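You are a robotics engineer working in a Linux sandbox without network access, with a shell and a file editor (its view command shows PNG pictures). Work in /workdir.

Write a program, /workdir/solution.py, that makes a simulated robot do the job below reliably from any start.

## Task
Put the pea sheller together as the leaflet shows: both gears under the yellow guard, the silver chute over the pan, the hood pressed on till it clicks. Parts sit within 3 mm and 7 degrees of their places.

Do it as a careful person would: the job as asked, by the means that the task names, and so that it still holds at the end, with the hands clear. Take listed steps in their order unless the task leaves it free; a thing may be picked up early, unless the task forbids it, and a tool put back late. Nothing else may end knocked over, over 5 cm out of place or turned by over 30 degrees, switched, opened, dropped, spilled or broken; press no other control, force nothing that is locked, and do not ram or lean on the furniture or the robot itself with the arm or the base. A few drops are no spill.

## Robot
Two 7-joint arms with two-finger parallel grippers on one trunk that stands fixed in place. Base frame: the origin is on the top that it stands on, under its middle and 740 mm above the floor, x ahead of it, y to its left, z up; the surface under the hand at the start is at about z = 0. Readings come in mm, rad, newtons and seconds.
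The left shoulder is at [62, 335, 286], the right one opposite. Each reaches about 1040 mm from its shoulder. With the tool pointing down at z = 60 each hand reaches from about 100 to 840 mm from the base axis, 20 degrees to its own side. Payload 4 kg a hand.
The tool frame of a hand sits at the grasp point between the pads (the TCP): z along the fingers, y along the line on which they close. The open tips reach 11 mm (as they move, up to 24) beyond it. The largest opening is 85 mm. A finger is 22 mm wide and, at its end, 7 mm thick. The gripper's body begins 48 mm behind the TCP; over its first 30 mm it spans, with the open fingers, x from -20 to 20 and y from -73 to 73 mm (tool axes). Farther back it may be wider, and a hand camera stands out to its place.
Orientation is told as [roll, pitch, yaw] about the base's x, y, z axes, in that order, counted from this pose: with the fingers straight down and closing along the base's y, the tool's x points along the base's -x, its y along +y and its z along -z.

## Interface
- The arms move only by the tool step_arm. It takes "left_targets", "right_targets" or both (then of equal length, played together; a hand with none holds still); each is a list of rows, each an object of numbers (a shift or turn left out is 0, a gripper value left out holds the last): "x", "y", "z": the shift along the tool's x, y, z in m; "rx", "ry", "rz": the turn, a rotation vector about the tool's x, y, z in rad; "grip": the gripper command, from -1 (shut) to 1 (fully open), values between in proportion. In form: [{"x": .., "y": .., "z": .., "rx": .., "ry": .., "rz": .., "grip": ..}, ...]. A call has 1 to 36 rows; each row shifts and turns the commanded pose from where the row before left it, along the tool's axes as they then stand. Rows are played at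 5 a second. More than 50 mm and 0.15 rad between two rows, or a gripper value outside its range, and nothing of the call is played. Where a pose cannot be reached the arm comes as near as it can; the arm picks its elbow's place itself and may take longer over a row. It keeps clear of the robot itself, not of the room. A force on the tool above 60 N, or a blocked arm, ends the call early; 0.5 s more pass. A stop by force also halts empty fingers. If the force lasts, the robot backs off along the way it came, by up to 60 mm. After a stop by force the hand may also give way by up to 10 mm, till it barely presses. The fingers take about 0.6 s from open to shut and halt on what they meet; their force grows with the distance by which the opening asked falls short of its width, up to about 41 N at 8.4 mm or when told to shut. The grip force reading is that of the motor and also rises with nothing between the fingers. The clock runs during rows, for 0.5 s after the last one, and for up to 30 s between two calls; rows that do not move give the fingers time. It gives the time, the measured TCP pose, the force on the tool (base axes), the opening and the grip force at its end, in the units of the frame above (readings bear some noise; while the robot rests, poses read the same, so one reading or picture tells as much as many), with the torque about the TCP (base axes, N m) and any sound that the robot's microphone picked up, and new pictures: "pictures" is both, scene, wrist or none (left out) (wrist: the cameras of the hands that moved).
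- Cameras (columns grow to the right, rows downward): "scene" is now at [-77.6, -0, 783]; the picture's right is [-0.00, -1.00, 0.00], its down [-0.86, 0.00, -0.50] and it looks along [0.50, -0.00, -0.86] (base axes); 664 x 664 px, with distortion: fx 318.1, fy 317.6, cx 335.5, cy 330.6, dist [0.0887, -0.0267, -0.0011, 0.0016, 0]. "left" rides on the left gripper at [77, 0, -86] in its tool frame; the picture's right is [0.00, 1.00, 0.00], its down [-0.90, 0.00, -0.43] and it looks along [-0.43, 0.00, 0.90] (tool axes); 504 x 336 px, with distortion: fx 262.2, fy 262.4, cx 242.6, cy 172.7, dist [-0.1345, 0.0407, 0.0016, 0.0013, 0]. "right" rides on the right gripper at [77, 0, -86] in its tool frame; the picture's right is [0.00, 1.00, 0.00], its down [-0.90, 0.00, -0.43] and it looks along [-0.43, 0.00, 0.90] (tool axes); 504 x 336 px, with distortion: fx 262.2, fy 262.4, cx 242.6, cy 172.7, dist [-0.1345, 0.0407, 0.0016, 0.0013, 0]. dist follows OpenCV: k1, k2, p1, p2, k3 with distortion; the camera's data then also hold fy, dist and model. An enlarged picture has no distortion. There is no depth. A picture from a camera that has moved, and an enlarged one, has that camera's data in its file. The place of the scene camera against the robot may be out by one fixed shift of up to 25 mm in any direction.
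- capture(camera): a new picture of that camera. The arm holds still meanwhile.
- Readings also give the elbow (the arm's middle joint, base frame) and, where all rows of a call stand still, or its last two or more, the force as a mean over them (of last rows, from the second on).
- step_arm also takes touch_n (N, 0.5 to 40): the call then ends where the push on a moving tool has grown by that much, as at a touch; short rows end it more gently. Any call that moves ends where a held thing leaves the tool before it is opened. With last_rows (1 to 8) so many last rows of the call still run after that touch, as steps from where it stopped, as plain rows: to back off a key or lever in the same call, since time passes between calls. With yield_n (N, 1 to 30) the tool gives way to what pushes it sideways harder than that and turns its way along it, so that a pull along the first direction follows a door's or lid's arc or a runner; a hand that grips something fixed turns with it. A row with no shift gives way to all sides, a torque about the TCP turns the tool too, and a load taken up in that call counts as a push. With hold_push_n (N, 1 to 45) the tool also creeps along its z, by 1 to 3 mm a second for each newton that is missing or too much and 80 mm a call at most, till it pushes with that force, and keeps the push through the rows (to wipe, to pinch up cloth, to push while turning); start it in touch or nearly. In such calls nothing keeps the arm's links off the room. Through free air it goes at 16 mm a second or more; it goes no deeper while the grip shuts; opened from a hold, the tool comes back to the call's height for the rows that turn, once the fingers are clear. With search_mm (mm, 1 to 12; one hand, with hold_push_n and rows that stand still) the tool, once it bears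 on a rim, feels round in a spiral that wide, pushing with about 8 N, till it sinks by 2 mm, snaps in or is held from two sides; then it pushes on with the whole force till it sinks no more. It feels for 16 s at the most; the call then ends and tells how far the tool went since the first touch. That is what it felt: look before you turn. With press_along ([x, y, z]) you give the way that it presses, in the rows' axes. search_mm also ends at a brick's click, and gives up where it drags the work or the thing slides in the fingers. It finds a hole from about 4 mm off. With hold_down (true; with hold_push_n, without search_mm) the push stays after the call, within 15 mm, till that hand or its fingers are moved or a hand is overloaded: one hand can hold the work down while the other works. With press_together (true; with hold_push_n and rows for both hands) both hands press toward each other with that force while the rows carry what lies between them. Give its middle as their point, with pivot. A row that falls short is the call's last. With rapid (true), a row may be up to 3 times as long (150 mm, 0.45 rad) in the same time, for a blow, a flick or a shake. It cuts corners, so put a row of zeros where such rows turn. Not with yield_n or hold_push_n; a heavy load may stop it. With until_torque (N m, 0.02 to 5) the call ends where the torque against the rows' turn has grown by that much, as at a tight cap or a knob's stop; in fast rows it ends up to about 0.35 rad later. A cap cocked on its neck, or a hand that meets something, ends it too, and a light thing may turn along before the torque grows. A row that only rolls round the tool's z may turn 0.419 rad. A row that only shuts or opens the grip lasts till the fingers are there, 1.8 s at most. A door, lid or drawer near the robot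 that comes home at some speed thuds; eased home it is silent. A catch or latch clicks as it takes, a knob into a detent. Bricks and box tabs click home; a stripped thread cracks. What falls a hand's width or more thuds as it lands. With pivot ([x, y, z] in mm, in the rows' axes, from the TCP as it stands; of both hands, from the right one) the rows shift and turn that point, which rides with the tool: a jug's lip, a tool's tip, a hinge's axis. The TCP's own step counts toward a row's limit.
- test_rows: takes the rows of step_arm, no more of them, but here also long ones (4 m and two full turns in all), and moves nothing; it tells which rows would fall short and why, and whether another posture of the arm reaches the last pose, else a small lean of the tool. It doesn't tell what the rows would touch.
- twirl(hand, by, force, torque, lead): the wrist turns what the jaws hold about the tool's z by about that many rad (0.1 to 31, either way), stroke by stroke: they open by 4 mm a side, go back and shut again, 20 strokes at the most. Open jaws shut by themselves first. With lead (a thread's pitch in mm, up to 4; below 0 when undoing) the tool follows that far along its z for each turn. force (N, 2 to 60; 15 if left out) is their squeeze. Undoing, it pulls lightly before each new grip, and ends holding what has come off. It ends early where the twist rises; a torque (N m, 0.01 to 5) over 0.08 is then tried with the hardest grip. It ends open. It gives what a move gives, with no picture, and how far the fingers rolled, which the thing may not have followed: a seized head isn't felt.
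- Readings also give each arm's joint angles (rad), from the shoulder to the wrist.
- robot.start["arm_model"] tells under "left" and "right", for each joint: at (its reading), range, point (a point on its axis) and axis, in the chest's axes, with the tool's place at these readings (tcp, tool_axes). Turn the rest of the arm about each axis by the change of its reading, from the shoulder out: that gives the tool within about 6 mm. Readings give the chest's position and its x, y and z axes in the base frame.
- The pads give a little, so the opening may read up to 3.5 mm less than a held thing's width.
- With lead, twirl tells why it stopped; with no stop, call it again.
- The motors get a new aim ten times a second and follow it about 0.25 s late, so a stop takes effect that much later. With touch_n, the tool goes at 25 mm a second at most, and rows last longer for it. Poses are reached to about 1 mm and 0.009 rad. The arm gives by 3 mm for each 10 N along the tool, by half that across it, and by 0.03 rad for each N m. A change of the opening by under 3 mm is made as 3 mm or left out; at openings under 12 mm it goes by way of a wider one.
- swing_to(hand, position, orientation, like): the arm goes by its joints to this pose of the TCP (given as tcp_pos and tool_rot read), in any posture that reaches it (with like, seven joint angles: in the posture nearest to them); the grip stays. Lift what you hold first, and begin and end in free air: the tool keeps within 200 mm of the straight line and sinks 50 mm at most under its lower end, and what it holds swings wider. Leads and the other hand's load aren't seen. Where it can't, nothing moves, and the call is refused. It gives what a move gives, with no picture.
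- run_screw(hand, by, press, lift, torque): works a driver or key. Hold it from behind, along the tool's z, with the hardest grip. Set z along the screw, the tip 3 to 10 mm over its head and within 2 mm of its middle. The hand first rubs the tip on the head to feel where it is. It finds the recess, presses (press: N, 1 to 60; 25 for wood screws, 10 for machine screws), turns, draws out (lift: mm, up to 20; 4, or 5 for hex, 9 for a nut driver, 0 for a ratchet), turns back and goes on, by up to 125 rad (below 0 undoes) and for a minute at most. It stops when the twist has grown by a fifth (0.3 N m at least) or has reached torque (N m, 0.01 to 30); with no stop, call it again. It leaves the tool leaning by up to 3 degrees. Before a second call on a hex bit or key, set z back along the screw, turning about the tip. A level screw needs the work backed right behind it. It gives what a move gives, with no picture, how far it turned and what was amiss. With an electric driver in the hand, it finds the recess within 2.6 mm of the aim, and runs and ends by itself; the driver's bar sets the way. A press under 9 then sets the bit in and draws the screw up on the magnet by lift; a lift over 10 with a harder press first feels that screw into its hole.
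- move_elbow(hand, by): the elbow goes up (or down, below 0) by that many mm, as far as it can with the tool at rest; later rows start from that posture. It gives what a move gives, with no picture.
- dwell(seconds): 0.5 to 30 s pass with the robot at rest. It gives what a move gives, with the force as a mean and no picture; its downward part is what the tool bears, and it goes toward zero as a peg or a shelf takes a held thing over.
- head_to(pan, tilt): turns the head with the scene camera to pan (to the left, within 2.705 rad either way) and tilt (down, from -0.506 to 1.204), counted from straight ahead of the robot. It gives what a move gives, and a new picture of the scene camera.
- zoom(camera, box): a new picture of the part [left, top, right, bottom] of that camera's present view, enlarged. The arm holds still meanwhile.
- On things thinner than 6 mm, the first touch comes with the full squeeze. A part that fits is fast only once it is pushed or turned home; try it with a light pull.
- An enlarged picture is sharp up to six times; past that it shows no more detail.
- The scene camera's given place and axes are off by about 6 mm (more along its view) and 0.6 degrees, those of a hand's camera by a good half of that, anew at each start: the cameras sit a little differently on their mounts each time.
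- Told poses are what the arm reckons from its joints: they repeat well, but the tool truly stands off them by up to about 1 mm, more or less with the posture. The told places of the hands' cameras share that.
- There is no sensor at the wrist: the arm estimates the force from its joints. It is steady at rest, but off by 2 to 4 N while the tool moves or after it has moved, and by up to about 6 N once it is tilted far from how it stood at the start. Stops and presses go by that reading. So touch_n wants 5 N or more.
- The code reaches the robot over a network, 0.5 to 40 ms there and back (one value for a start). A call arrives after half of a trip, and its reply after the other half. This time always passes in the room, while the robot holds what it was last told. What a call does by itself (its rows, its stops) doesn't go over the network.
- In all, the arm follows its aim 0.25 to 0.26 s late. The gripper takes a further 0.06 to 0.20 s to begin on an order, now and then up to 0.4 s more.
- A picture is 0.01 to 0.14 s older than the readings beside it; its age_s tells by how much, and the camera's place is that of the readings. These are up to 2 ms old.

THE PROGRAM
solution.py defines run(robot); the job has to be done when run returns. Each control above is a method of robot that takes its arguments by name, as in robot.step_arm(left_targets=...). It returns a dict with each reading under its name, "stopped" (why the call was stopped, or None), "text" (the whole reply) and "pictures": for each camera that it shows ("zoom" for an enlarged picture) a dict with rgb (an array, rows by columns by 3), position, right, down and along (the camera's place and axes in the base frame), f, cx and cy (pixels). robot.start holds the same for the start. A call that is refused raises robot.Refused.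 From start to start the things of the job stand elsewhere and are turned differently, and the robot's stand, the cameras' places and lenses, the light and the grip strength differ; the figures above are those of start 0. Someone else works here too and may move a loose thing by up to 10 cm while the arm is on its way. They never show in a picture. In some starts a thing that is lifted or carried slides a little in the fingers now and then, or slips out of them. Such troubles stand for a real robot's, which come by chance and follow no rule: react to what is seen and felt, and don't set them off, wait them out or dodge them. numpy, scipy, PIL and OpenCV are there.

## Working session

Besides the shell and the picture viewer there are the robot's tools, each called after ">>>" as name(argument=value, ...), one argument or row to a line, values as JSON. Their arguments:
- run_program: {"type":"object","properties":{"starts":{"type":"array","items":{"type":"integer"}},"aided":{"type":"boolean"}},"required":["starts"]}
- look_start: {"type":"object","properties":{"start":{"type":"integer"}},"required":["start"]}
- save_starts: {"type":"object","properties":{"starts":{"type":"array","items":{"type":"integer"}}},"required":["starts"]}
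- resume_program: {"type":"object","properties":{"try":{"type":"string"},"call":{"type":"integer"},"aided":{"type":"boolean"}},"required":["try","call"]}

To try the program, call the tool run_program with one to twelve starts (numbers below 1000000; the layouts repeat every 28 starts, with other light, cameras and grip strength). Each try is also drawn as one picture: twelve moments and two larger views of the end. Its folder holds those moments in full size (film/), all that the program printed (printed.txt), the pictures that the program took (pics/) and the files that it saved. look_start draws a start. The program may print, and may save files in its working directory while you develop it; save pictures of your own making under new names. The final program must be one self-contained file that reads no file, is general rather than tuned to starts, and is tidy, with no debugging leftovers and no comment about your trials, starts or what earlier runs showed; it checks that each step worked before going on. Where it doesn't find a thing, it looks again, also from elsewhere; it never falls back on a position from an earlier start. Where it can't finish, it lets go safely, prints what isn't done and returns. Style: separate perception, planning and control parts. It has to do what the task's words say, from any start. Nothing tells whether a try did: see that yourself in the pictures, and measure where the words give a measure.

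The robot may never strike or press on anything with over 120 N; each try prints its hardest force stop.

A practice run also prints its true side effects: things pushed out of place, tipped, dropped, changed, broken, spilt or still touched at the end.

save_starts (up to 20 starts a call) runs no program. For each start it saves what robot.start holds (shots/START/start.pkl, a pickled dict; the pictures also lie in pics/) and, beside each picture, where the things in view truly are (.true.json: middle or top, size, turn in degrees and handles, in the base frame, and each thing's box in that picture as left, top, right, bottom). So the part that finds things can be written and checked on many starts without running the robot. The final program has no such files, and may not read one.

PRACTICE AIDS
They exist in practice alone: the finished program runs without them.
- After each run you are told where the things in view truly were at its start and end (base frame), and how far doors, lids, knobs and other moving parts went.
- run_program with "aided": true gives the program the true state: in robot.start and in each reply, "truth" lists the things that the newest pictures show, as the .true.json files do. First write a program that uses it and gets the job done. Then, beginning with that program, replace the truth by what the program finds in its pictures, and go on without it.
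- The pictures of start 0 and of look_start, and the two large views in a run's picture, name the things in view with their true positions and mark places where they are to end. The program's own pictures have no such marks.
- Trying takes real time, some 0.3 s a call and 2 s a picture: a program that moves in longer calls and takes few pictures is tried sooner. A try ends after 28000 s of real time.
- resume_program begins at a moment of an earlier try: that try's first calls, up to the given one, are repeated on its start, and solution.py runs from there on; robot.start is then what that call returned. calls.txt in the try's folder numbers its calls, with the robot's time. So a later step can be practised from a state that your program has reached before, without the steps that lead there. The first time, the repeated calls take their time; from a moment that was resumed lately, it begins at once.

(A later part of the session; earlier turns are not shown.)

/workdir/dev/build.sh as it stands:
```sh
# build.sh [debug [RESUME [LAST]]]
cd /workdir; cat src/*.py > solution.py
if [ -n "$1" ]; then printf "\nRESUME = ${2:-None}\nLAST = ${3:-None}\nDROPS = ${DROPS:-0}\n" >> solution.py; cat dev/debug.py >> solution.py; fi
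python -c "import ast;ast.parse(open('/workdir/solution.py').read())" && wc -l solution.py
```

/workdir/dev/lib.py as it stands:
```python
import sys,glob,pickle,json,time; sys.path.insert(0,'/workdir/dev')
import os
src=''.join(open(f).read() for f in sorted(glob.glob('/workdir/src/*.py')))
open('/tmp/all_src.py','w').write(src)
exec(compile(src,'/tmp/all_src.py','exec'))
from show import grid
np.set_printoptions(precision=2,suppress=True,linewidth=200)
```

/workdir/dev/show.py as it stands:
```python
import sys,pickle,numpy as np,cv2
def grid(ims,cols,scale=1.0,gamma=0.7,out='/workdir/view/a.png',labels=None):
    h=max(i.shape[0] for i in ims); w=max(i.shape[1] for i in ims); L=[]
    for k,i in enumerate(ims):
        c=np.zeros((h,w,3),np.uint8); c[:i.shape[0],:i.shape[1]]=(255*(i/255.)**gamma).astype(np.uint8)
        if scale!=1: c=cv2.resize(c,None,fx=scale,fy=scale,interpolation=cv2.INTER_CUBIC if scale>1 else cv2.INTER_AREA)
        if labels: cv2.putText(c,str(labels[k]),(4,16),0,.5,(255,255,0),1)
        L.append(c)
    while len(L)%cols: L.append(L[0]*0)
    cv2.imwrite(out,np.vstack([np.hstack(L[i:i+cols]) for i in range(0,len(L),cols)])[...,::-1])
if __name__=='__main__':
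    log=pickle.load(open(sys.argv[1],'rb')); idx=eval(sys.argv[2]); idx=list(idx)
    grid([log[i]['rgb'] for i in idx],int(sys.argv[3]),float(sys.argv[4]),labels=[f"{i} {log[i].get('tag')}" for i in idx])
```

```bash
cd /workdir; cat src/50_control.py; cat dev/try_astray.py; cat dev/astray.py
```

```text
# =============================================================================================
# Control: the arms and the cameras
# =============================================================================================

def tool_pose(position, angles):
    return pose(position, Rotation.from_euler('xyz', angles).as_matrix() @ TOOL_DOWN)


def camera_pose(picture):
    axes = np.c_[picture['right'], picture['down'], picture['along']]
    return pose(picture['position'], Rotation.from_matrix(axes).as_matrix())


class Arm:
    """One arm: what was last read of it, and what it holds."""

    def __init__(self, name, start):
        self.name = name
        self.chain = Chain(start['arm_model'][name], pose(start['chest position'], np.transpose(start['chest axes'])))
        self.ready = np.array([.1, .1, 0, 1.1, 0, 1.65, 1.57])
        self.home = self.chain.forward(self.ready)[0]
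        self.porch = self.chain.forward(self.ready + .5 * np.eye(7)[0])[0]     # from here the joints swing home
        self.parked = self.chain.bodies(self.ready, 85, 8)
        self.foot = self.parked[0]
        self.load = None
        self.trail = []             # the waypoints that the hand has passed since it was last at home
        self.bias = np.zeros(3)     # from where the joints say that the tool is, to where it is
        self.read(start)
        self.aim = self.tool
        self.mount = inverse(self.tool) @ camera_pose(start['pictures'][name])

    def read(self, reply):
        self.tool = tool_pose(self.bias + reply[f'{self.name}_tcp_pos'], reply[f'{self.name}_tool_rot'])
        self.joints = np.array(reply[f'{self.name}_joint angles'], float)
        self.width = float(np.clip(reply[f'{self.name}_gripper_width'], 0, 85))
        self.force = np.array(reply[f'{self.name}_force'], float)
        self._bodies = None

    def sent_to(self, aim):
        """Keep track of the commanded pose, from which rows count. It isn't told, but each call ends close to it."""
        close = gap_between(aim, self.tool) < 2.5 and angle_between(aim, self.tool) < .025
        self.aim = part_way(aim, self.tool, .15 if close else 1)

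    def correct(self, shift):
        """From now on, take the tool to be that far across the table from where it was thought to be."""
        shift = shift * (1, 1, 0)
        self.bias, self.tool, self.aim = self.bias + shift, shifted(self.tool, shift), shifted(self.aim, shift)

    @property
    def at_home(self):
        return gap_between(self.tool, self.home) < 15

    def bodies(self):
        self._bodies = self._bodies or self.chain.bodies(self.joints, self.width, 8)
        return self._bodies

    def hand(self):
        return Body(draw_hand(round(self.load.width if self.load else self.width)), self.tool, .8)

    def held(self):
        return Body(self.load.kind.shape, self.tool @ self.load.grip, 1)


class Rig:
    """The robot's controls, in poses instead of rows."""

    def __init__(self, robot):
        self.robot = robot
        self.arms = [Arm(name, robot.start) for name in HANDS]
        self.heard = ''
        self.blocked = False        # whether the room stopped an arm in the last rows played

    def call(self, control, **arguments):
        reply = getattr(self.robot, control)(**arguments)
        for arm in self.arms:
            if f'{arm.name}_tcp_pos' in reply:
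                arm.read(reply)
        self.heard += str(reply.get('heard') or '')
        return reply

    @staticmethod
    def rows(start, poses):
        steps = [inverse(a) @ b for a, b in zip([start] + poses, poses)]
        return [dict(zip(('x', 'y', 'z', 'rx', 'ry', 'rz'), map(float, np.r_[step[:3, 3] / 1000, rotvec_of(step)])))
                for step in steps]

    def reaches(self, arm, waypoints):
        """Whether the robot says that the arm can follow a path once the other one is parked."""
        try:
            reply = self.robot.test_rows(**{f'{arm.name}_targets': self.rows(arm.aim, waypoints[:36])})
        except self.robot.Refused:
            return False
        in_the_way = 'other arm' in reply['text'] and not all(other.at_home for other in self.arms if other is not arm)
        return in_the_way or 'fall short' not in reply['text']

    def play(self, arm, poses, **options):
        """Go through the poses, one a row; whether that ended unhindered."""
        for first in range(0, len(poses), 36):
            batch = poses[first:first + 36]
            stopped = self.call('step_arm', **{f'{arm.name}_targets': self.rows(arm.aim, batch)}, **options)['stopped']
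            arm.sent_to(arm.tool if stopped else batch[-1])
            self.blocked = 'blocked' in (stopped or '')
            if stopped:
                return False
        return True

    def travel(self, arm, waypoints, stride=47):
        """Go along straight lines through free air, halting at corners; whether the hand got there.
        An arm that is blocked on the way goes back a little."""
        poses, ends = [], [arm.aim] + waypoints
        arm.trail = ends[:-1] if arm.at_home else arm.trail + ends[:-1]
        for index, (start, goal) in enumerate(zip(ends, waypoints)):
            if gap_between(start, goal) > .02 or angle_between(start, goal) > .001:
                poses += between(start, goal, stride)
                onward = ends[min(index + 2, len(waypoints))] - goal
                if gap_between(start, goal) > 8 and unit((goal - start)[:3, 3]) @ unit(onward[:3, 3]) < .8:
                    poses.append(goal)
        unhindered = self.play(arm, poses or waypoints[-1:])
        if self.blocked and poses:
            passed = np.argmin([gap_between(at, arm.tool) + 300 * angle_between(at, arm.tool) for at in poses])
            self.play(arm, between(arm.aim, (ends[:1] * 2 + poses)[passed], 20))
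            self.blocked = True
        return unhindered and gap_between(arm.tool, waypoints[-1]) < 6 and angle_between(arm.tool, waypoints[-1]) < .05

    def settle(self, arm):
        """Swing the joints back to their usual posture, with the hand at home."""
        angles = Rotation.from_matrix(arm.home[:3, :3] @ TOOL_DOWN.T).as_euler('xyz')
        with contextlib.suppress(self.robot.Refused):
            self.call('swing_to', hand=arm.name, position=(arm.home[:3, 3] - arm.bias).tolist(),
                      orientation=angles.tolist(), like=arm.ready.tolist())
            arm.sent_to(arm.home)

    def feel(self, arm, goal, stride, touch):
        """Go slowly to a pose, and stop if the push on the tool grows by 'touch' newtons."""
        return self.play(arm, between(arm.aim, goal, stride), touch_n=touch)

    def set_jaws(self, arm, width):
        self.call('step_arm', **{f'{arm.name}_targets': [{'grip': float(np.clip(width / 42.5 - 1, -1, 1))}]})

    def open_to(self, arm, width):
        if abs(arm.width - width) > 3:
            self.set_jaws(arm, width)

    def probe(self, arm):
        """With a part caught on a rim, feel round in a spiral until it sinks."""
        self.call('step_arm', **{f'{arm.name}_targets': [{'z': 0.0}] * 5}, hold_push_n=12, search_mm=4,
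                  press_along=(-arm.tool[2, :3]).tolist())
        arm.sent_to(arm.tool)

    def press(self, arm, newtons):
        """Push along the tool with that force. The arm gives, so the commanded pose then lies well past the tool."""
        self.call('step_arm', **{f'{arm.name}_targets': [{'z': 0.0}] * 12}, hold_push_n=newtons)
        arm.sent_to(arm.tool)

    def heard_click(self):
        return 'click' in self.heard or 'snap' in self.heard


class Cameras:
    """Takes enlarged pictures, with each camera's pose corrected by what has been learnt of its error."""

    def __init__(self, rig, bench):
        self.rig, self.bench = rig, bench
        self.lenses = rig.robot.start['pictures']
        self.errors = {name: np.eye(4) for name in self.lenses}

    def frame_of(self, name, camera, points):
        """The box in a camera's plain picture that holds these points."""
        lens = self.lenses[name]
        local = apply(inverse(camera @ self.errors[name]), points)
        flat = np.clip(local[:, :2] / np.maximum(local[:, 2:], 1), -1.1, 1.1)
        squared = np.sum(flat ** 2, axis=1, keepdims=True)
        first, second = lens.get('dist', (0, 0))[:2]
        pixels = flat * (1 + first * squared + second * squared ** 2) * lens['f'] + (lens['cx'], lens['cy'])
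        size = np.array(lens['rgb'].shape[1::-1])
        lo, hi = np.clip(pixels.min(0), 0, size), np.clip(pixels.max(0), 0, size)
        extent = size * np.clip(np.max((hi - lo) / size), .22, 1)
        corner = np.clip((lo + hi - extent) / 2, 0, size - extent)
        return corner, extent

    def take(self, name, corner, extent, hiders):
        size = np.tile(self.lenses[name]['rgb'].shape[1::-1], 2)
        frame = np.clip(np.r_[corner, corner + extent], 0, size)
        picture = self.rig.call('zoom', camera=name, box=[int(side) for side in frame])['pictures']['zoom']
        bias = sum(arm.bias for arm in self.rig.arms if arm.name == name)
        return View(picture['rgb'], picture['f'], (picture['cx'], picture['cy']),
                    shifted(camera_pose(picture), bias) @ self.errors[name], hiders)

    def tiled(self, name, corner, extent, hiders):
        return stitched([self.take(name, corner + extent / 2 * np.array(tile) - 4, extent / 2 + 8, hiders)
                         for tile in itertools.product((0, 1), repeat=2)])

    def robot_bodies(self, but=None):
        return [Body(HEAD_POST, np.eye(4), 4)] + [body for arm in self.rig.arms if arm is not but for body in arm.bodies()]

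    def overview(self):
        """The whole table, as the scene camera sees it."""
        corners = np.array([(x, y, 0) for x in (-40, 1090) for y in (-560, 520)])
        return self.tiled('scene', *self.frame_of('scene', camera_pose(self.lenses['scene']), corners), self.robot_bodies())

    def all_round(self, arm):
        """All that a hand's camera sees."""
        size = np.array(self.lenses[arm.name]['rgb'].shape[1::-1])
        return self.tiled(arm.name, np.zeros(2), size, self.robot_bodies(arm) + [arm.foot, arm.hand()])

    def close_up(self, arm, points, margin, but=None, fine=False):
        """The space round these points, as a hand's camera sees it."""
        around = (np.asarray(points)[:, None] + margin * np.vstack([np.eye(3), -np.eye(3)])).reshape(-1, 3)
        hiders = [arm.hand(), Body(HEAD_POST, np.eye(4), 2), arm.foot, *self.bench.bodies(but)]
        take = self.tiled if fine else self.take
        return take(arm.name, *self.frame_of(arm.name, arm.tool @ arm.mount, around), hiders)
from astray import *
from lib import *
def judged(views,shape,at):
    seen=[judge(v,shape,at) for v in views]; w=np.array([s.shown for s in seen])+1e-3
    return Sighting(at,float(np.dot([s.score for s in seen],w)/max(w.sum(),1.2)),w.mean())
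def fitted(views,shape,guess,reach):
    pivot=pose(apply(guess,shape.middle)); rest=inverse(pivot)@guess
    x=adjust(shape,views,lambda x,_:pivot@nudge(x)@rest,(5,5,5,.2,.2,.2),np.geomspace(reach,1,5))
    return judged(views,shape,pivot@nudge(x)@rest)
def locate_astray(views,kind,centre,dbg=None):
    shape,rng=kind.shape,np.random.default_rng(0)
    size=np.linalg.norm(shape.verts-shape.middle,axis=1).max()
    places=centre+rng.uniform((-150,-150,-70),(150,150,110),(120000,3))
    votes=0
    for level,(grain,keep,noise,rounds) in enumerate(((size/16,1500,.3,3),(size/22,300,.18,4),(size/32,60,.08,5))):
        grain=min(grain,2.4*.75**level)
        patches=[v.crop(centre,170,grain) for v in views]; strokes=[strange_strokes(p) for p in patches]
        score=lambda P,R:sum(merits(p,s,shape,P,R) for p,s in zip(patches,strokes))/len(views)
        if level==0:
            for p,s in zip(patches,strokes):
                sig=.3*shape.radius/grain
                m=cv2.GaussianBlur(p.paint(shape.paint)*cv2.GaussianBlur(s.max(0).astype(np.float32),(0,0),sig),(0,0),sig)
                c,r=np.clip(p.pixels(places),0,len(m)-1).astype(int).T; votes=votes+m[r,c]
            places=places[np.argsort(-votes)[:1500]]
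            if dbg is not None: print('   vote rank of truth',[int(np.argmax(np.linalg.norm(places-t,axis=1)<.4*size)) if (np.linalg.norm(places-t,axis=1)<.4*size).any() else None for t in dbg],end=' ')
            places=np.repeat(places,20,axis=0); rotations=Rotation.random(len(places),random_state=rng).as_matrix()
        merit=score(places,rotations); o=np.argsort(-merit)[:keep]; places,rotations,merit=places[o],rotations[o],merit[o]
        kids=min(60,9000//keep)
        for _ in range(rounds):
            amp=noise*rng.uniform(.2,1,(keep*kids,1))
            P=np.repeat(places,kids,0)+rng.normal(0,1,(keep*kids,3))*amp*size*.5
            R=Rotation.from_rotvec(rng.normal(0,1,(keep*kids,3))*amp).as_matrix()@np.repeat(rotations,kids,0)
            m=score(P,R).reshape(keep,kids); b=m.argmax(1)+np.arange(keep)*kids; up=m.max(1)>merit
            places[up],rotations[up],merit[up]=P[b][up],R[b][up],m.max(1)[up]
    tried=[]
    for k in np.argsort(-merit):
        g=pose(places[k]-rotations[k]@shape.middle,rotations[k])
        if len(tried)<6 and all(min(angle_between(g@t,o) for t in kind.twins)>.3 or np.linalg.norm(apply(o,shape.middle)-places[k])>6 for o in tried): tried.append(g)
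    seen=[fitted(views,shape,g,2.5) for g in tried]
    best=max(seen,key=score_of)
    flips=[best.pose@pose(shape.centre,turn(a*np.pi))@pose(-shape.centre) for a in (X,Y,Z)]
    seen2=[fitted(views,shape,g,2.5) for g in flips]
    if dbg is not None: print('merit %.2f'%merit.max(),np.array([s.score for s in seen]),np.array([s.score for s in seen2]),end=' ')
    return max(seen+seen2,key=score_of)
if __name__=='__main__':
    ims=[]; sel=eval(sys.argv[1])
    for k,(run,n,views,kind,frame,i,T) in enumerate(astray_cases()):
        if k not in sel: continue
        centre=apply(frame,72*Z); near=[t for t in T if np.abs(np.array(t['centre'])-centre)[:2].max()<150]
        t0=time.process_time(); print(k,run[4:],n,kind.name[:6],end=' ')
        s=locate_astray(views,kind,centre,[np.array(t['centre']) for t in near]); c=apply(s.pose,kind.shape.centre); b=Body(kind.shape,s.pose)
        V=apply(s.pose,kind.shape.verts); bc=(V.min(0)+V.max(0))/2
        t=min(near,key=lambda t:np.linalg.norm(t['centre']-c)) if near else None
        print('-> %.2f shown %.2f'%(s.score,s.shown),'err',min(np.linalg.norm(c-t['centre']),np.linalg.norm(bc-t['centre'])).round(1) if t else None,'tilt %.0f'%np.degrees(np.arccos(s.pose[2,2])),t and t['tilt'],'%.0fs'%(time.process_time()-t0),flush=True)
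        v=max(views,key=lambda v:judge(v,kind.shape,s.pose).shown); ims.append(draw(v.crop(c,max(45,1.3*kind.shape.radius),.4),[(kind.shape,s.pose,f'{k} {s.score:.2f}')],size=220))
    pickle.dump(ims,open(f'/tmp/ims{sys.argv[2]}.pkl','wb'))
from cases import *
def astray_cases(prefix='018'):
    for d in sorted(glob.glob(f'/workdir/runs/{prefix}*')):
        run=os.path.basename(d); seen=[]
        for c in cases(run,['astray']):
            views,kind,frame,i=c[2]; name='roller hood' if kind is HOOD else kind.name
            T=[t for t in c[4]['t'] if t['name']==name]
            yield run,c[1],views,kind,frame,i,T
if __name__=='__main__':
    for run,n,views,kind,frame,i,T in astray_cases():
        print(run,n,kind.name,len(views),views[0].rgb.shape[:2],round(views[0].grain(apply(frame,70*Z)),2),[(apply(inverse(frame),t['centre']).round().astype(int).tolist(),t['tilt']) for t in T])
```

```bash
cd /workdir; sh dev/build.sh debug; cd dev; export OMP_NUM_THREADS=1 OPENBLAS_NUM_THREADS=1; cat lib.py | head -30; cat debug.py
```

```text
2689 solution.py
import sys,glob,pickle,json,time; sys.path.insert(0,'/workdir/dev')
import os
src=''.join(open(f).read() for f in sorted(glob.glob('/workdir/src/*.py')))
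open('/tmp/all_src.py','w').write(src)
exec(compile(src,'/tmp/all_src.py','exec'))
from show import grid
np.set_printoptions(precision=2,suppress=True,linewidth=200)


# ======================= development wrapper (not part of the final program) =======================
import pickle, time, os, traceback, builtins
np.set_printoptions(precision=2, suppress=True, linewidth=220)
_KINDS = {k.name: k for k in PARTS + (REST, LEAFLET, FRAME)}
class _P(pickle.Pickler):
    def persistent_id(self, o):
        if isinstance(o, Kind): return ('kind', o.name)
        if isinstance(o, Shape):
            for k in _KINDS.values():
                if k.shape is o: return ('shape', k.name)
            if o is HEAD_POST: return ('post', 0)
            return _MADE.get(id(o))
class _U(pickle.Unpickler):
    def find_class(self, m, n): return globals()[n] if n in ('View', 'Body', 'Thing', 'Sighting', 'Load') else super().find_class(m, n)
    def persistent_load(self, p):
        return {'kind': lambda n: _KINDS[n], 'shape': lambda n: _KINDS[n].shape, 'post': lambda n: HEAD_POST, 'hand': draw_hand, 'limb': draw_limb}[p[0]](p[1])
_MADE = {}
def _track(tag, f):
    def g(n):
        s = f(n); _MADE[id(s)] = (tag, n); return s
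    return g
draw_hand, draw_limb = _track('hand', draw_hand), _track('limb', draw_limb)
def _plain(o):
    if isinstance(o, View): return ('View', o.rgb, o.f, o.middle, o.camera, [_plain(h) for h in o.hiders], o.light)
    if isinstance(o, Body): return ('Body', o.shape, o.pose, o.blur, getattr(o, 'kind', None))
    if isinstance(o, Sighting): return ('Sighting', o.pose, o.score, o.shown, o.colours)
    if isinstance(o, (list, tuple)): return ('List', [_plain(x) for x in o])
    return None if callable(o) else o
def _back(o):
    if not isinstance(o, tuple): return o
    if o[0] == 'View': return View(*o[1:5], [_back(h) for h in o[5]], o[6])
    if o[0] == 'Body': return Thing(*o[1:])
    if o[0] == 'Sighting': return Sighting(*o[1:])
    return [_back(x) for x in o[1]]
def _load(path):
    with open(path, 'rb') as f:
        while True:
            try: yield _back(_U(f).load())
            except (EOFError, pickle.UnpicklingError): return
class _Spy:
    def __init__(s, robot):
        s.r, s.start, s.Refused, s.n, s.t, s.truth = robot, robot.start, robot.Refused, 0, 0, []
        s.log, s.cases, s.calls = open('log.txt', 'w'), open('cases.pkl', 'wb'), open('calls.pkl', 'wb')
        pickle.dump(robot.start, open('start.pkl', 'wb'))
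    def say(s, *a): builtins.print(f'{s.t:6.1f} #{s.n:<3d}', *a, file=s.log, flush=True)
    def case(s, *a): _P(s.cases).dump(_plain(a)); s.cases.flush()
    def __getattr__(s, name):
        def call(**kw):
            try: r = getattr(s.r, name)(**kw)
            except s.Refused as e:
                s.n += 1; s.say('   REFUSED', name, str(e)[:200]); raise
            s.n += 1; s.t = r.get('t', s.t)
            if name not in ('zoom', 'test_rows'): s.truth = []
            if r.get('pictures') and 'truth' in r: s.truth = s.truth + [t for t in r['truth'] if t['centre'] not in [u['centre'] for u in s.truth]]
            pickle.dump((s.n, name, kw, {k: v for k, v in r.items() if k != 'pictures'}), s.calls); s.calls.flush()
            if name == 'test_rows' and 'fall short' in r['text']: s.say('   test:', r['text'][:150])
            if r.get('stopped'): s.say('   STOP', r['stopped'], [(k, r[k]) for k in r if k.endswith('_force') and 'grip' not in k and k[:4] in str(kw)[:8]])
            extra = {k: v for k, v in r.items() if not k.startswith(('left', 'right', 'chest', 'head', 'every row')) and 'of its own' not in k and k not in ('t', 'text', 'stopped', 'truth', 'pictures')}
            if extra: s.say('   EXTRA', str(extra)[:260])
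            return r
        return call
    def near(s, kind, at):
        name = 'roller hood' if kind is HOOD else kind.name; c = apply(at, kind.shape.centre)
        T = [t for t in s.truth if t['name'] == name]
        if not T: return ''
        t = min(T, key=lambda t: np.linalg.norm(t['centre'] - c))
        return f"err {c - t['centre']} yaw {(np.degrees(yaw_of(at)) - t['yaw'] + 90) % 180 - 90:.1f} tilt {np.degrees(np.arccos(np.clip(at[2, 2], -1, 1))):.1f}/{t['tilt']}"
_run = run
def run(robot):
    spy = _Spy(robot); G = globals(); depth = [0]
    G['print'] = lambda *a: spy.say('PRINT', *a)
    def see(name, show):
        f = G[name]
        def g(*a):
            depth[0] += 1
            try: r = f(*a)
            finally: depth[0] -= 1
            if not depth[0] and show(a, r) is not None: spy.case(name, spy.n, a, r, {'t': spy.truth}); spy.say('  ', name, show(a, r))
            return r
        G[name] = g
    std = lambda a, r: f'{a[1].name} {r.score:.2f} shown {r.shown:.2f} at {apply(r.pose, a[1].shape.centre)} {spy.near(a[1], r.pose)}'
    see('locate_near', lambda a, r: std(a, r) + f' moved {gap_between(a[2], r.pose):.1f}')
    see('locate_lying', std); see('locate_knocked', std); see('locate_seated', lambda a, r: std(a, r) + f' off {apply(r.pose, a[1].shape.middle) - apply(a[2], a[1].shape.middle)}')
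    see('locate_held', lambda a, r: std(a, r) + f' slid {a[2][:3, :3].T @ (r.pose - a[2] @ a[3])[:3, 3]} {np.degrees(rotvec_of(inverse(a[2]) @ r.pose @ inverse(a[3])))}')
    see('refine', lambda a, r: f'frame {r.score:.2f} {(r.pose - a[2])[:3, 3]} {np.degrees(rotvec_of(inverse(a[2]) @ r.pose))}' if a[1] is FRAME.shape else None)
    see('calibrate', lambda a, r: f'{len(a[0])} views {r[2]:.2f} frame {r[0][:3, 3]} {np.degrees(rotvec_of(r[0]))} cam {r[1][:3, 3]} {np.degrees(rotvec_of(r[1]))}')
    see('discover_leaflet', lambda a, r: 'None' if r is None else f'{r[:3, 3]} {yaw_of(r):.2f} {spy.near(LEAFLET, r)}')
    d = G['discover']
    def discover(*a, **k):
        depth[0] += 1
        try: r = d(*a, **k)
        finally: depth[0] -= 1
        old = [c[1].pose for c in k.get('claims', ())]; R = r; r = [(t.kind, t.pose) for t in R]
        if any(a[1].values()): spy.say('   discover', 'missing', {q.name: n - sum(f is q for f, _ in r) for q, n in a[1].items() if n > sum(f is q for f, _ in r)}, *[f'{q.name} {apply(x, q.shape.centre).round()} {spy.near(q, x)};' for q, x in r if not any(x is o for o in old)])
        return R
    G['discover'] = discover
    def note(cls, name, before=None, after=None):
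        f = getattr(cls, name, None)
        def g(self, *a, **k):
            if before: spy.say(name, before(self, *a, **k))
            r = f(self, *a, **k)
            if after: spy.say('  ', name, after(self, r, *a, **k))
            return r
        if f: setattr(cls, name, g)
    def checkpoint(j, step):
        i = STEPS.index(step); b = j.bench
        with open(f'state{i}.pkl', 'wb') as f: _P(f).dump(_plain((spy.n, b.frame, b.loose, b.seated, np.array(b.ground), dict(j.scout.cameras.errors, bias=[a.bias for a in j.arms]))))
        return f'==== {i} {step.kind.name}'
    note(Job, 'fit', checkpoint)
    note(Job, 'pick', lambda j, t: f'{t.arm.name} {t.thing.kind.name} final={not t.laying} pinch {t.thing.kind.pinches.index(t.grasp.pinch)} lean {np.degrees(lean_of(t.thing.pose @ t.grasp.closing)):.0f} skew {angle_between(t.grasp.held, t.grasp.closing):.1f} open {t.opening:.0f}',
         lambda j, r, t: f'width {t.arm.width:.1f}/{t.grasp.pinch.width} q {t.arm.joints}')
    note(Rig, 'feel', None, lambda j, r, arm, goal, *a: f'{r} off {(arm.tool - goal)[:3, 3]} F {arm.force}')
    note(Rig, 'press', None, lambda j, r, arm, *a: f'{a} at {arm.tool[:3, 3]} F {arm.force}')
    note(Rig, 'settle', lambda j, arm: f'{arm.name} {arm.joints}', lambda j, r, arm: f'{arm.joints}')
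    def travelled(j, r, arm, w, *a):
        return f'{arm.name} {r} to {w[-1][:3, 3]} off {(arm.tool - w[-1])[:3, 3]} {np.degrees(angle_between(arm.tool, w[-1])):.1f} w {arm.width:.1f}'
    note(Rig, 'travel', None, travelled)
    for n in ('lay_down', 'put_back', 'press_home', 'recover', 'release'): note(Job, n, lambda *a, **k: '')
    note(Planner, 'way_back', None, lambda j, r, arm: f'{r is not None} {arm.joints}')
    for n in ('survey', 'search', 'face', 'inspect'): note(Scout, n, lambda *a, **k: '')
    note(Rig, 'probe', None, lambda j, r, arm: f'at {arm.tool[:3, 3]}')
    note(Planner, 'way_out', None, lambda j, r, arm: f'{r is not None} {arm.joints}')
    note(Cameras, 'overview', None, lambda j, r: spy.case('overview', spy.n, [r], None, {'t': spy.truth}))
    note(Cameras, 'all_round', None, lambda j, r, arm: spy.case('all_round', spy.n, [r], None, {'t': spy.truth}))
    if DROPS:
        # DROPS = (chance, most, radius about the frame, earliest steps to choose from)
        rng = np.random.default_rng(int(sum(robot.start['left_tcp_pos']) * 10 + robot.start['pictures']['scene']['f'] * 100)); play = Rig.play; plan = {}; jobs = []; init = Job.__init__
        Job.__init__ = lambda j, r: (init(j, r), jobs.append(j))[0]; first = rng.choice(DROPS[3])
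        def dropping(rig, arm, poses, **o):
            b = jobs[0].bench
            if arm.load and not o and arm.load not in plan and len(b.seated) >= first and gap_between(poses[-1], arm.aim) > 60 and sum(plan.values()) < DROPS[1]:
                near = [k for k, p in enumerate(poses[:33]) if np.linalg.norm((p - b.frame.pose)[:2, 3]) < DROPS[2]]
                plan[arm.load] = bool(near) and rng.random() < DROPS[0]
                if plan[arm.load]:
                    k = max(0, rng.choice(near) - 1); rows = rig.rows(arm.aim, poses[:k + 3]); rows[k]['grip'] = min(1., (arm.load.width + 8) / 42.5 - 1)
                    rig.call('step_arm', **{arm.name + '_targets': rows}); arm.sent_to(poses[:k + 3][-1])
                    spy.say('PRINT', 'PROVOKED', arm.load.kind.name[:6], (poses[k] - b.frame.pose)[:3, 3].round())
                    rig.set_jaws(arm, max(arm.load.width - arm.load.kind.squeeze, .3)); return False
            return play(rig, arm, poses, **o)
        Rig.play = dropping
    if RESUME:
        folder, index = RESUME; now = robot.start; spy.start = pickle.load(open(f'/workdir/runs/{folder}/start.pkl', 'rb'))
        def prepare(j):
            spy.n, frame, j.bench.loose, j.bench.seated, ground, j.scout.cameras.errors = next(_load(f'/workdir/runs/{folder}/state{index}.pkl'))
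            j.bench.frame, j.bench.ground = Body(frame.shape, frame.pose), list(ground)
            j.scout.calibrated = list(j.arms)
            for a, b in zip(j.arms, j.scout.cameras.errors.pop('bias', np.zeros((2, 3)))): a.correct(b)
            j.rig.call('step_arm', left_targets=[{'x': 0.}])
        Job.prepare = prepare; fit = Job.fit
        Job.fit = lambda j, step: fit(j, step) if STEPS.index(step) >= index else None
    if LAST is not None:
        fit2 = Job.fit; Job.fit = lambda j, step: fit2(j, step) if STEPS.index(step) <= LAST else None
    try: _run(spy)
    except Exception:
        spy.say(traceback.format_exc()); builtins.print(traceback.format_exc()[-400:])
    spy.say('END cpu', round(time.process_time()))
```

```bash
cd /workdir/dev; export OMP_NUM_THREADS=1 OPENBLAS_NUM_THREADS=1; nohup python try_astray.py "range(24,57)" c > /tmp/astray_c.txt 2>&1 &
echo started
```

```text
started
```

>>> run_program(
  starts=[87,90,91,93,94,96,97,99,103,104,109,110],
  aided=true,
)

```text
start 87: the program ran to its end; ended at 538 s after 344 calls; force stops 0; side effects: none; picture: runs/019_start87/film.png
truly, at the start (base frame, mm): pea pan middle [675.0, -165.0, 17.0], turned 97.0 degrees; bronze bearing middle [423.0, 131.0, 7.0], turned 151.0 degrees; bronze bearing middle [278.0, 9.0, 7.0], turned 29.0 degrees; nylon bearing middle [510.0, 76.0, 13.0], turned -46.0 degrees; nylon bearing middle [267.0, -318.0, 13.0], turned -114.0 degrees; pressure block middle [452.0, -199.0, 10.0], turned -91.0 degrees; pressure block middle [352.0, 62.0, 10.0], turned -141.0 degrees; crank roller middle [841.0, -94.0, 11.0], turned 0.0 degrees; plain roller middle [809.0, 91.0, 13.0], turned 113.0 degrees; feed chute middle [69.0, -125.0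, 23.0], turned -179.0 degrees; hull chute middle [355.0, -242.0, 18.0], turned -12.0 degrees; gear guard middle [135.0, -37.0, 38.0], turned -149.0 degrees; roller hood middle [935.0, 45.0, 16.0], turned -18.0 degrees; leaflet middle [711.0, 285.0, 133.0], turned 1.0 degrees
truly, at the end (base frame, mm): pea pan middle [490.0, -98.0, 35.0], turned 180.0 degrees; bronze bearing middle [536.0, -30.0, 93.0], turned 180.0 degrees; nylon bearing middle [444.0, -30.0, 113.0], turned 0.0 degrees; pressure block middle [536.0, -30.0, 137.0], turned 179.0 degrees; pressure block middle [444.0, -30.0, 137.0], turned 180.0 degrees; crank roller middle [508.0, -30.0, 74.0], turned 0.0 degrees; plain roller middle [481.0, -31.0, 126.0], turned 0.0 degrees; feed chute middle [490.0, -85.0, 107.0], turned 0.0 degrees; hull chute middle [490.0, 25.0, 102.0], turned 0.0 degrees; gear guard middle [418.0, -30.0, 110.0], turned 0.0 degrees; roller hood middle [490.0, -30.0, 154.0], turned 0.0 degrees

start 90: the program ran to its end; ended at 631 s after 379 calls; force stops 0; side effects: none; picture: runs/019_start90/film.png
truly, at the start (base frame, mm): pea pan middle [498.0, -289.0, 17.0], turned -84.0 degrees; bronze bearing middle [170.0, -44.0, 7.0], turned -110.0 degrees; bronze bearing middle [474.0, -203.0, 7.0], turned -156.0 degrees; nylon bearing middle [183.0, -206.0, 13.0], turned 82.0 degrees; nylon bearing middle [468.0, 152.0, 13.0], turned 126.0 degrees; pressure block middle [193.0, 162.0, 10.0], turned 127.0 degrees; pressure block middle [324.0, -190.0, 10.0], turned 38.0 degrees; crank roller middle [760.0, -95.0, 11.0], turned -1.0 degrees; plain roller middle [453.0, 61.0, 13.0], turned -2.0 degrees; feed chute middle [51.0, -190.0, 23.0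], turned -77.0 degrees; hull chute middle [314.0, -24.0, 18.0], turned -162.0 degrees; gear guard middle [196.0, -97.0, 38.0], turned 106.0 degrees; roller hood middle [752.0, -309.0, 16.0], turned 150.0 degrees; roller rest middle [740.0, -10.0, 14.0], turned 0.0 degrees; leaflet middle [796.0, 213.0, 133.0], turned 6.0 degrees
truly, at the end (base frame, mm): pea pan middle [491.0, -97.0, 35.0], turned 0.0 degrees; bronze bearing middle [444.0, -30.0, 93.0], turned 180.0 degrees; nylon bearing middle [444.0, -30.0, 113.0], turned 180.0 degrees; crank roller middle [509.0, -31.0, 74.0], turned 0.0 degrees; plain roller middle [483.0, -30.0, 126.0], turned 0.0 degrees; feed chute middle [489.0, -85.0, 107.0], turned 0.0 degrees; hull chute middle [489.0, 25.0, 102.0], turned 0.0 degrees; gear guard middle [419.0, -30.0, 110.0], turned 0.0 degrees; roller hood middle [490.0, -30.0, 154.0], turned -180.0 degrees

start 91: the program ran to its end; ended at 457 s after 295 calls; force stops 0; side effects: none; picture: runs/019_start91/film.png
truly, at the start (base frame, mm): pea pan middle [459.0, -239.0, 17.0], turned 3.0 degrees; bronze bearing middle [353.0, 21.0, 7.0], turned 75.0 degrees; bronze bearing middle [237.0, 30.0, 7.0], turned 88.0 degrees; nylon bearing middle [285.0, 247.0, 13.0], turned -132.0 degrees; nylon bearing middle [456.0, -52.0, 13.0], turned 139.0 degrees; pressure block middle [319.0, 169.0, 10.0], turned 77.0 degrees; pressure block middle [388.0, 164.0, 10.0], turned -54.0 degrees; crank roller middle [216.0, -404.0, 11.0], turned -81.0 degrees; plain roller middle [383.0, -395.0, 18.0], turned -173.0 degrees; feed chute middle [106.0, 210.0, 23.0], turned -54.0 degrees; hull chute middle [388.0, 240.0, 18.0], turned -174.0 degrees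; gear guard middle [522.0, 92.0, 38.0], turned 10.0 degrees; roller hood middle [466.0, -504.0, 16.0], turned -84.0 degrees; roller rest middle [324.0, -381.0, 14.0], turned -86.0 degrees; leaflet middle [652.0, -398.0, 133.0], turned -84.0 degrees
truly, at the end (base frame, mm): pea pan middle [251.0, -140.0, 35.0], turned 90.0 degrees; bronze bearing middle [320.0, -186.0, 93.0], turned 90.0 degrees; bronze bearing middle [320.0, -94.0, 93.0], turned 90.0 degrees; nylon bearing middle [320.0, -186.0, 113.0], turned -90.0 degrees; nylon bearing middle [320.0, -94.0, 113.0], turned 90.0 degrees; pressure block middle [320.0, -94.0, 137.0], turned 90.0 degrees; pressure block middle [320.0, -186.0, 137.0], turned -90.0 degrees; crank roller middle [320.0, -158.0, 74.0], turned -90.0 degrees; plain roller middle [320.0, -132.0, 126.0], turned -90.0 degrees; feed chute middle [265.0, -139.0, 107.0], turned -90.0 degrees; hull chute middle [375.0, -140.0, 102.0], turned -90.0 degrees; gear guard middle [320.0, -69.0, 110.0], turned -90.0 degrees; roller hood middle [320.0, -140.0, 154.0], turned -90.0 degrees

start 93: the program ran to its end; ended at 499 s after 324 calls; force stops 0; side effects: none; picture: runs/019_start93/film.png
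truly, at the start (base frame, mm): pea pan middle [741.0, 96.0, 17.0], turned -28.0 degrees; bronze bearing middle [453.0, 159.0, 7.0], turned 157.0 degrees; bronze bearing middle [285.0, -84.0, 7.0], turned -90.0 degrees; nylon bearing middle [307.0, 183.0, 13.0], turned 15.0 degrees; nylon bearing middle [341.0, 32.0, 13.0], turned 7.0 degrees; pressure block middle [141.0, 132.0, 10.0], turned 62.0 degrees; pressure block middle [324.0, -19.0, 10.0], turned -131.0 degrees; crank roller middle [772.0, -252.0, 11.0], turned -27.0 degrees; plain roller middle [642.0, -25.0, 13.0], turned -95.0 degrees; feed chute middle [200.0, -112.0, 23.0], turned 105.0 degrees; hull chute middle [179.0, 33.0, 18.0], turned -98.0 degrees; gear guard middle [379.0, -177.0, 38.0], turned -59.0 degrees; roller hood middle [893.0, -41.0, 16.0], turned -55.0 degrees
truly, at the end (base frame, mm): pea pan middle [491.0, -98.0, 35.0], turned 0.0 degrees; bronze bearing middle [444.0, -30.0, 93.0], turned 180.0 degrees; bronze bearing middle [536.0, -30.0, 93.0], turned 0.0 degrees; nylon bearing middle [536.0, -30.0, 113.0], turned 0.0 degrees; nylon bearing middle [444.0, -30.0, 113.0], turned 0.0 degrees; pressure block middle [444.0, -30.0, 137.0], turned -180.0 degrees; crank roller middle [507.0, -30.0, 74.0], turned 0.0 degrees; plain roller middle [482.0, -30.0, 126.0], turned 0.0 degrees; feed chute middle [490.0, -85.0, 107.0], turned 0.0 degrees; hull chute middle [489.0, 25.0, 102.0], turned 0.0 degrees; gear guard middle [418.0, -30.0, 110.0], turned 0.0 degrees; roller hood middle [490.0, -30.0, 154.0], turned 0.0 degrees

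start 94: the program ran to its end; ended at 528 s after 333 calls; force stops 0; side effects: none; picture: runs/019_start94/film.png
truly, at the start (base frame, mm): pea pan middle [551.0, -242.0, 17.0], turned -46.0 degrees; bronze bearing middle [325.0, 68.0, 7.0], turned 128.0 degrees; bronze bearing middle [126.0, 84.0, 7.0], turned -106.0 degrees; nylon bearing middle [198.0, 100.0, 13.0], turned 22.0 degrees; nylon bearing middle [30.0, -228.0, 13.0], turned -113.0 degrees; pressure block middle [293.0, 4.0, 10.0], turned 111.0 degrees; pressure block middle [123.0, -175.0, 10.0], turned -1.0 degrees; crank roller middle [755.0, -193.0, 11.0], turned -9.0 degrees; plain roller middle [634.0, 67.0, 13.0], turned 149.0 degrees; feed chute middle [369.0, -235.0, 23.0], turned -91.0 degrees; hull chute middle [182.0, -44.0, 18.0], turned 2.0 degrees; gear guard middle [490.0, 128.0, 38.0], turned -57.0 degrees; roller hood middle [998.0, -75.0, 16.0], turned -70.0 degrees
truly, at the end (base frame, mm): pea pan middle [490.0, -98.0, 35.0], turned 0.0 degrees; bronze bearing middle [444.0, -30.0, 93.0], turned -180.0 degrees; nylon bearing middle [444.0, -30.0, 113.0], turned 0.0 degrees; pressure block middle [444.0, -30.0, 137.0], turned 180.0 degrees; crank roller middle [507.0, -30.0, 74.0], turned 0.0 degrees; plain roller middle [482.0, -30.0, 126.0], turned 0.0 degrees; feed chute middle [491.0, -85.0, 107.0], turned 0.0 degrees; hull chute middle [491.0, 25.0, 102.0], turned 0.0 degrees; gear guard middle [419.0, -30.0, 110.0], turned 0.0 degrees; roller hood middle [490.0, -30.0, 154.0], turned 0.0 degrees

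start 96: the program ran to its end; ended at 588 s after 348 calls; force stops 0; side effects: none; picture: runs/019_start96/film.png
truly, at the start (base frame, mm): pea pan middle [584.0, -293.0, 17.0], turned 24.0 degrees; bronze bearing middle [569.0, -208.0, 7.0], turned -171.0 degrees; bronze bearing middle [406.0, 167.0, 7.0], turned -62.0 degrees; nylon bearing middle [310.0, 170.0, 13.0], turned 88.0 degrees; nylon bearing middle [185.0, 45.0, 13.0], turned -87.0 degrees; pressure block middle [200.0, -224.0, 10.0], turned 102.0 degrees; pressure block middle [534.0, 145.0, 10.0], turned -12.0 degrees; crank roller middle [836.0, -207.0, 11.0], turned 20.0 degrees; plain roller middle [958.0, 14.0, 13.0], turned 108.0 degrees; feed chute middle [56.0, -142.0, 23.0], turned 42.0 degrees; hull chute middle [394.0, -244.0, 18.0], turned 143.0 degrees; gear guard middle [523.0, 83.0, 38.0], turned 5.0 degrees; roller hood middle [710.0, 128.0, 16.0], turned -28.0 degrees
truly, at the end (base frame, mm): pea pan middle [490.0, -98.0, 35.0], turned 0.0 degrees; bronze bearing middle [444.0, -30.0, 93.0], turned 180.0 degrees; bronze bearing middle [536.0, -30.0, 93.0], turned 0.0 degrees; nylon bearing middle [536.0, -30.0, 113.0], turned 0.0 degrees; nylon bearing middle [444.0, -30.0, 113.0], turned 0.0 degrees; pressure block middle [536.0, -30.0, 137.0], turned -180.0 degrees; pressure block middle [444.0, -30.0, 137.0], turned 0.0 degrees; crank roller middle [507.0, -30.0, 74.0], turned 0.0 degrees; plain roller middle [482.0, -31.0, 126.0], turned 0.0 degrees; feed chute middle [489.0, -85.0, 107.0], turned 0.0 degrees; hull chute middle [490.0, 25.0, 102.0], turned 0.0 degrees; gear guard middle [419.0, -30.0, 110.0], turned 0.0 degrees; roller hood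 middle [490.0, -30.0, 154.0], turned 0.0 degrees

start 97: the program ran to its end; ended at 459 s after 295 calls; force stops 0; side effects: none; picture: runs/019_start97/film.png
truly, at the start (base frame, mm): pea pan middle [488.0, -283.0, 17.0], turned -7.0 degrees; bronze bearing middle [48.0, -98.0, 7.0], turned -29.0 degrees; bronze bearing middle [536.0, -193.0, 7.0], turned -155.0 degrees; nylon bearing middle [284.0, -197.0, 13.0], turned 60.0 degrees; nylon bearing middle [157.0, 111.0, 13.0], turned 63.0 degrees; pressure block middle [191.0, 50.0, 10.0], turned 41.0 degrees; pressure block middle [396.0, 76.0, 10.0], turned -70.0 degrees; crank roller middle [778.0, -226.0, 11.0], turned 24.0 degrees; plain roller middle [720.0, 89.0, 13.0], turned -153.0 degrees; feed chute middle [182.0, -276.0, 23.0], turned -1.0 degrees; hull chute middle [444.0, 155.0, 18.0], turned -12.0 degrees; gear guard middle [373.0, -240.0, 38.0], turned -34.0 degrees; roller hood middle [863.0, 22.0, 16.0], turned 139.0 degrees; roller rest middle [690.0, -10.0, 14.0], turned 0.0 degrees; leaflet middle [781.0, 275.0, 133.0], turned 3.0 degrees
truly, at the end (base frame, mm): pea pan middle [440.0, -98.0, 35.0], turned 0.0 degrees; bronze bearing middle [486.0, -30.0, 93.0], turned 180.0 degrees; nylon bearing middle [486.0, -30.0, 113.0], turned 0.0 degrees; pressure block middle [486.0, -30.0, 137.0], turned 0.0 degrees; crank roller middle [456.0, -30.0, 74.0], turned 0.0 degrees; plain roller middle [431.0, -30.0, 126.0], turned 0.0 degrees; feed chute middle [440.0, -85.0, 107.0], turned 0.0 degrees; hull chute middle [440.0, 25.0, 102.0], turned 0.0 degrees; gear guard middle [368.0, -30.0, 110.0], turned 0.0 degrees; roller hood middle [440.0, -30.0,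 154.0], turned 180.0 degrees

start 99: the program ran to its end; ended at 598 s after 388 calls; force stops 0; side effects: none; picture: runs/019_start99/film.png
truly, at the start (base frame, mm): pea pan middle [689.0, -196.0, 17.0], turned -180.0 degrees; bronze bearing middle [311.0, -68.0, 7.0], turned 27.0 degrees; bronze bearing middle [288.0, -145.0, 7.0], turned -154.0 degrees; nylon bearing middle [599.0, -195.0, 13.0], turned -38.0 degrees; nylon bearing middle [411.0, 192.0, 13.0], turned 145.0 degrees; pressure block middle [477.0, 95.0, 10.0], turned 96.0 degrees; pressure block middle [261.0, -27.0, 10.0], turned -119.0 degrees; crank roller middle [856.0, -134.0, 11.0], turned -13.0 degrees; plain roller middle [777.0, 30.0, 13.0], turned -177.0 degrees; feed chute middle [270.0, 259.0, 23.0], turned 155.0 degrees; hull chute middle [184.0, 122.0, 18.0], turned -69.0 degrees; gear guard middle [392.0, -247.0, 38.0], turned -175.0 degrees; roller hood middle [930.0, -24.0, 16.0], turned 5.0 degrees; leaflet middle [719.0, 251.0, 133.0], turned 5.0 degrees
truly, at the end (base frame, mm): pea pan middle [490.0, -97.0, 35.0], turned 180.0 degrees; bronze bearing middle [444.0, -30.0, 93.0], turned 0.0 degrees; bronze bearing middle [536.0, -30.0, 93.0], turned -180.0 degrees; nylon bearing middle [536.0, -30.0, 113.0], turned 0.0 degrees; nylon bearing middle [444.0, -30.0, 113.0], turned 180.0 degrees; pressure block middle [536.0, -30.0, 137.0], turned 180.0 degrees; pressure block middle [444.0, -29.0, 137.0], turned -180.0 degrees; crank roller middle [507.0, -30.0, 74.0], turned 0.0 degrees; plain roller middle [499.0, -31.0, 126.0], turned -180.0 degrees; feed chute middle [490.0, -85.0, 107.0], turned 0.0 degrees; hull chute middle [490.0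, 25.0, 102.0], turned 0.0 degrees; gear guard middle [419.0, -30.0, 110.0], turned 0.0 degrees; roller hood middle [490.0, -30.0, 154.0], turned 0.0 degrees

start 103: the program ran to its end; ended at 537 s after 345 calls; force stops 0; side effects: none; picture: runs/019_start103/film.png
truly, at the start (base frame, mm): pea pan middle [639.0, -235.0, 17.0], turned -88.0 degrees; bronze bearing middle [271.0, -180.0, 7.0], turned 177.0 degrees; bronze bearing middle [325.0, -192.0, 7.0], turned 23.0 degrees; nylon bearing middle [301.0, 44.0, 13.0], turned 83.0 degrees; nylon bearing middle [154.0, -203.0, 13.0], turned 0.0 degrees; pressure block middle [130.0, -289.0, 10.0], turned 39.0 degrees; pressure block middle [483.0, 109.0, 10.0], turned -109.0 degrees; crank roller middle [851.0, -145.0, 11.0], turned 9.0 degrees; plain roller middle [824.0, 37.0, 13.0], turned -162.0 degrees; feed chute middle [99.0, 80.0, 23.0], turned 83.0 degrees; hull chute middle [275.0, -41.0, 18.0], turned -87.0 degrees; gear guard middle [175.0, 37.0, 38.0], turned 167.0 degrees; roller hood middle [656.0, 99.0, 16.0], turned 2.0 degrees
truly, at the end (base frame, mm): pea pan middle [490.0, -98.0, 35.0], turned 0.0 degrees; bronze bearing middle [536.0, -30.0, 93.0], turned -180.0 degrees; bronze bearing middle [444.0, -30.0, 93.0], turned 0.0 degrees; nylon bearing middle [444.0, -30.0, 113.0], turned 1.0 degrees; pressure block middle [444.0, -30.0, 137.0], turned -180.0 degrees; crank roller middle [508.0, -30.0, 74.0], turned 0.0 degrees; plain roller middle [482.0, -30.0, 126.0], turned 1.0 degrees; feed chute middle [490.0, -85.0, 107.0], turned 0.0 degrees; hull chute middle [490.0, 25.0, 102.0], turned 0.0 degrees; gear guard middle [418.0, -30.0, 110.0],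 turned 0.0 degrees; roller hood middle [490.0, -30.0, 154.0], turned 0.0 degrees

start 104: the program ran to its end; ended at 536 s after 348 calls; force stops 0; side effects: none; picture: runs/019_start104/film.png
truly, at the start (base frame, mm): pea pan middle [457.0, -77.0, 17.0], turned -113.0 degrees; bronze bearing middle [27.0, 206.0, 7.0], turned 60.0 degrees; bronze bearing middle [254.0, 109.0, 7.0], turned 123.0 degrees; nylon bearing middle [106.0, -209.0, 13.0], turned -35.0 degrees; nylon bearing middle [135.0, 164.0, 13.0], turned -47.0 degrees; pressure block middle [276.0, 334.0, 10.0], turned 101.0 degrees; pressure block middle [109.0, 35.0, 10.0], turned -83.0 degrees; crank roller middle [178.0, -404.0, 11.0], turned -94.0 degrees; plain roller middle [71.0, -118.0, 13.0], turned 38.0 degrees; feed chute middle [299.0, 218.0, 23.0], turned -22.0 degrees; hull chute middle [453.0, 60.0, 18.0], turned -129.0 degrees; gear guard middle [489.0, 196.0, 38.0], turned -39.0 degrees; roller hood middle [386.0, -349.0, 16.0], turned 125.0 degrees; leaflet middle [568.0, -384.0, 133.0], turned -87.0 degrees; roller rest middle [290.0, -340.0, 14.0], turned -90.0 degrees
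truly, at the end (base frame, mm): pea pan middle [202.0, -91.0, 35.0], turned -90.0 degrees; bronze bearing middle [270.0, -44.0, 93.0], turned 90.0 degrees; nylon bearing middle [270.0, -44.0, 113.0], turned -90.0 degrees; pressure block middle [270.0, -136.0, 137.0], turned 90.0 degrees; crank roller middle [270.0, -107.0, 74.0], turned -90.0 degrees; plain roller middle [270.0, -82.0, 126.0], turned -90.0 degrees; feed chute middle [215.0, -90.0, 107.0], turned -90.0 degrees; hull chute middle [325.0, -90.0, 102.0], turned -90.0 degrees; gear guard middle [270.0, -19.0, 110.0], turned -90.0 degrees; roller hood middle [270.0, -90.0, 154.0], turned 90.0 degrees

start 109: the program ran to its end; ended at 524 s after 314 calls; force stops 0; side effects: none; picture: runs/019_start109/film.png
truly, at the start (base frame, mm): pea pan middle [557.0, 88.0, 17.0], turned 0.0 degrees; bronze bearing middle [356.0, 92.0, 7.0], turned -65.0 degrees; bronze bearing middle [354.0, 211.0, 7.0], turned 60.0 degrees; nylon bearing middle [401.0, -238.0, 13.0], turned -75.0 degrees; nylon bearing middle [233.0, 124.0, 13.0], turned 45.0 degrees; pressure block middle [467.0, -230.0, 10.0], turned -111.0 degrees; pressure block middle [219.0, -151.0, 10.0], turned 117.0 degrees; crank roller middle [767.0, -179.0, 11.0], turned 18.0 degrees; plain roller middle [546.0, -119.0, 17.0], turned 128.0 degrees; feed chute middle [54.0, -131.0, 23.0], turned -101.0 degrees; hull chute middle [187.0, -36.0, 18.0], turned -16.0 degrees; gear guard middle [325.0, -179.0, 38.0], turned 53.0 degrees; roller hood middle [830.0, -23.0, 16.0], turned 146.0 degrees; roller rest middle [590.0, -22.0, 14.0], turned 18.0 degrees; leaflet middle [708.0, 314.0, 133.0], turned 0.0 degrees
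truly, at the end (base frame, mm): pea pan middle [390.0, -98.0, 35.0], turned 0.0 degrees; nylon bearing middle [344.0, -30.0, 113.0], turned 0.0 degrees; pressure block middle [344.0, -30.0, 137.0], turned 179.0 degrees; crank roller middle [407.0, -30.0, 74.0], turned 0.0 degrees; plain roller middle [399.0, -29.0, 126.0], turned -180.0 degrees; feed chute middle [389.0, -85.0, 107.0], turned 0.0 degrees; hull chute middle [390.0, 25.0, 102.0], turned 0.0 degrees; gear guard middle [319.0, -30.0, 110.0], turned 0.0 degrees; roller hood middle [390.0, -30.0, 154.0], turned -180.0 degrees

start 110: the program ran to its end; ended at 562 s after 348 calls; force stops 0; side effects: none; picture: runs/019_start110/film.png
truly, at the start (base frame, mm): pea pan middle [354.0, -206.0, 17.0], turned 0.0 degrees; bronze bearing middle [536.0, -199.0, 7.0], turned -134.0 degrees; bronze bearing middle [319.0, 8.0, 7.0], turned 75.0 degrees; nylon bearing middle [337.0, 206.0, 13.0], turned 43.0 degrees; nylon bearing middle [282.0, 69.0, 13.0], turned 81.0 degrees; pressure block middle [190.0, -43.0, 10.0], turned -17.0 degrees; pressure block middle [540.0, 78.0, 10.0], turned 91.0 degrees; crank roller middle [859.0, -128.0, 11.0], turned -7.0 degrees; plain roller middle [778.0, 113.0, 13.0], turned -103.0 degrees; feed chute middle [168.0, 203.0, 23.0], turned -63.0 degrees; hull chute middle [206.0, -296.0, 18.0], turned 125.0 degrees; gear guard middle [274.0, -110.0, 38.0], turned -159.0 degrees; roller hood middle [660.0, -170.0, 16.0], turned 74.0 degrees
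truly, at the end (base frame, mm): pea pan middle [491.0, -97.0, 35.0], turned 0.0 degrees; bronze bearing middle [444.0, -30.0, 93.0], turned 180.0 degrees; bronze bearing middle [536.0, -30.0, 93.0], turned 0.0 degrees; nylon bearing middle [444.0, -30.0, 113.0], turned 0.0 degrees; nylon bearing middle [536.0, -30.0, 113.0], turned 0.0 degrees; pressure block middle [536.0, -30.0, 137.0], turned -180.0 degrees; crank roller middle [506.0, -30.0, 74.0], turned 0.0 degrees; plain roller middle [482.0, -30.0, 126.0], turned 0.0 degrees; feed chute middle [490.0, -85.0, 107.0], turned 0.0 degrees; hull chute middle [490.0, 25.0, 102.0], turned 0.0 degrees; gear guard middle [419.0, -30.0, 110.0], turned 0.0 degrees; roller hood middle [490.0, -30.0, 154.0], turned 0.0 degrees
```

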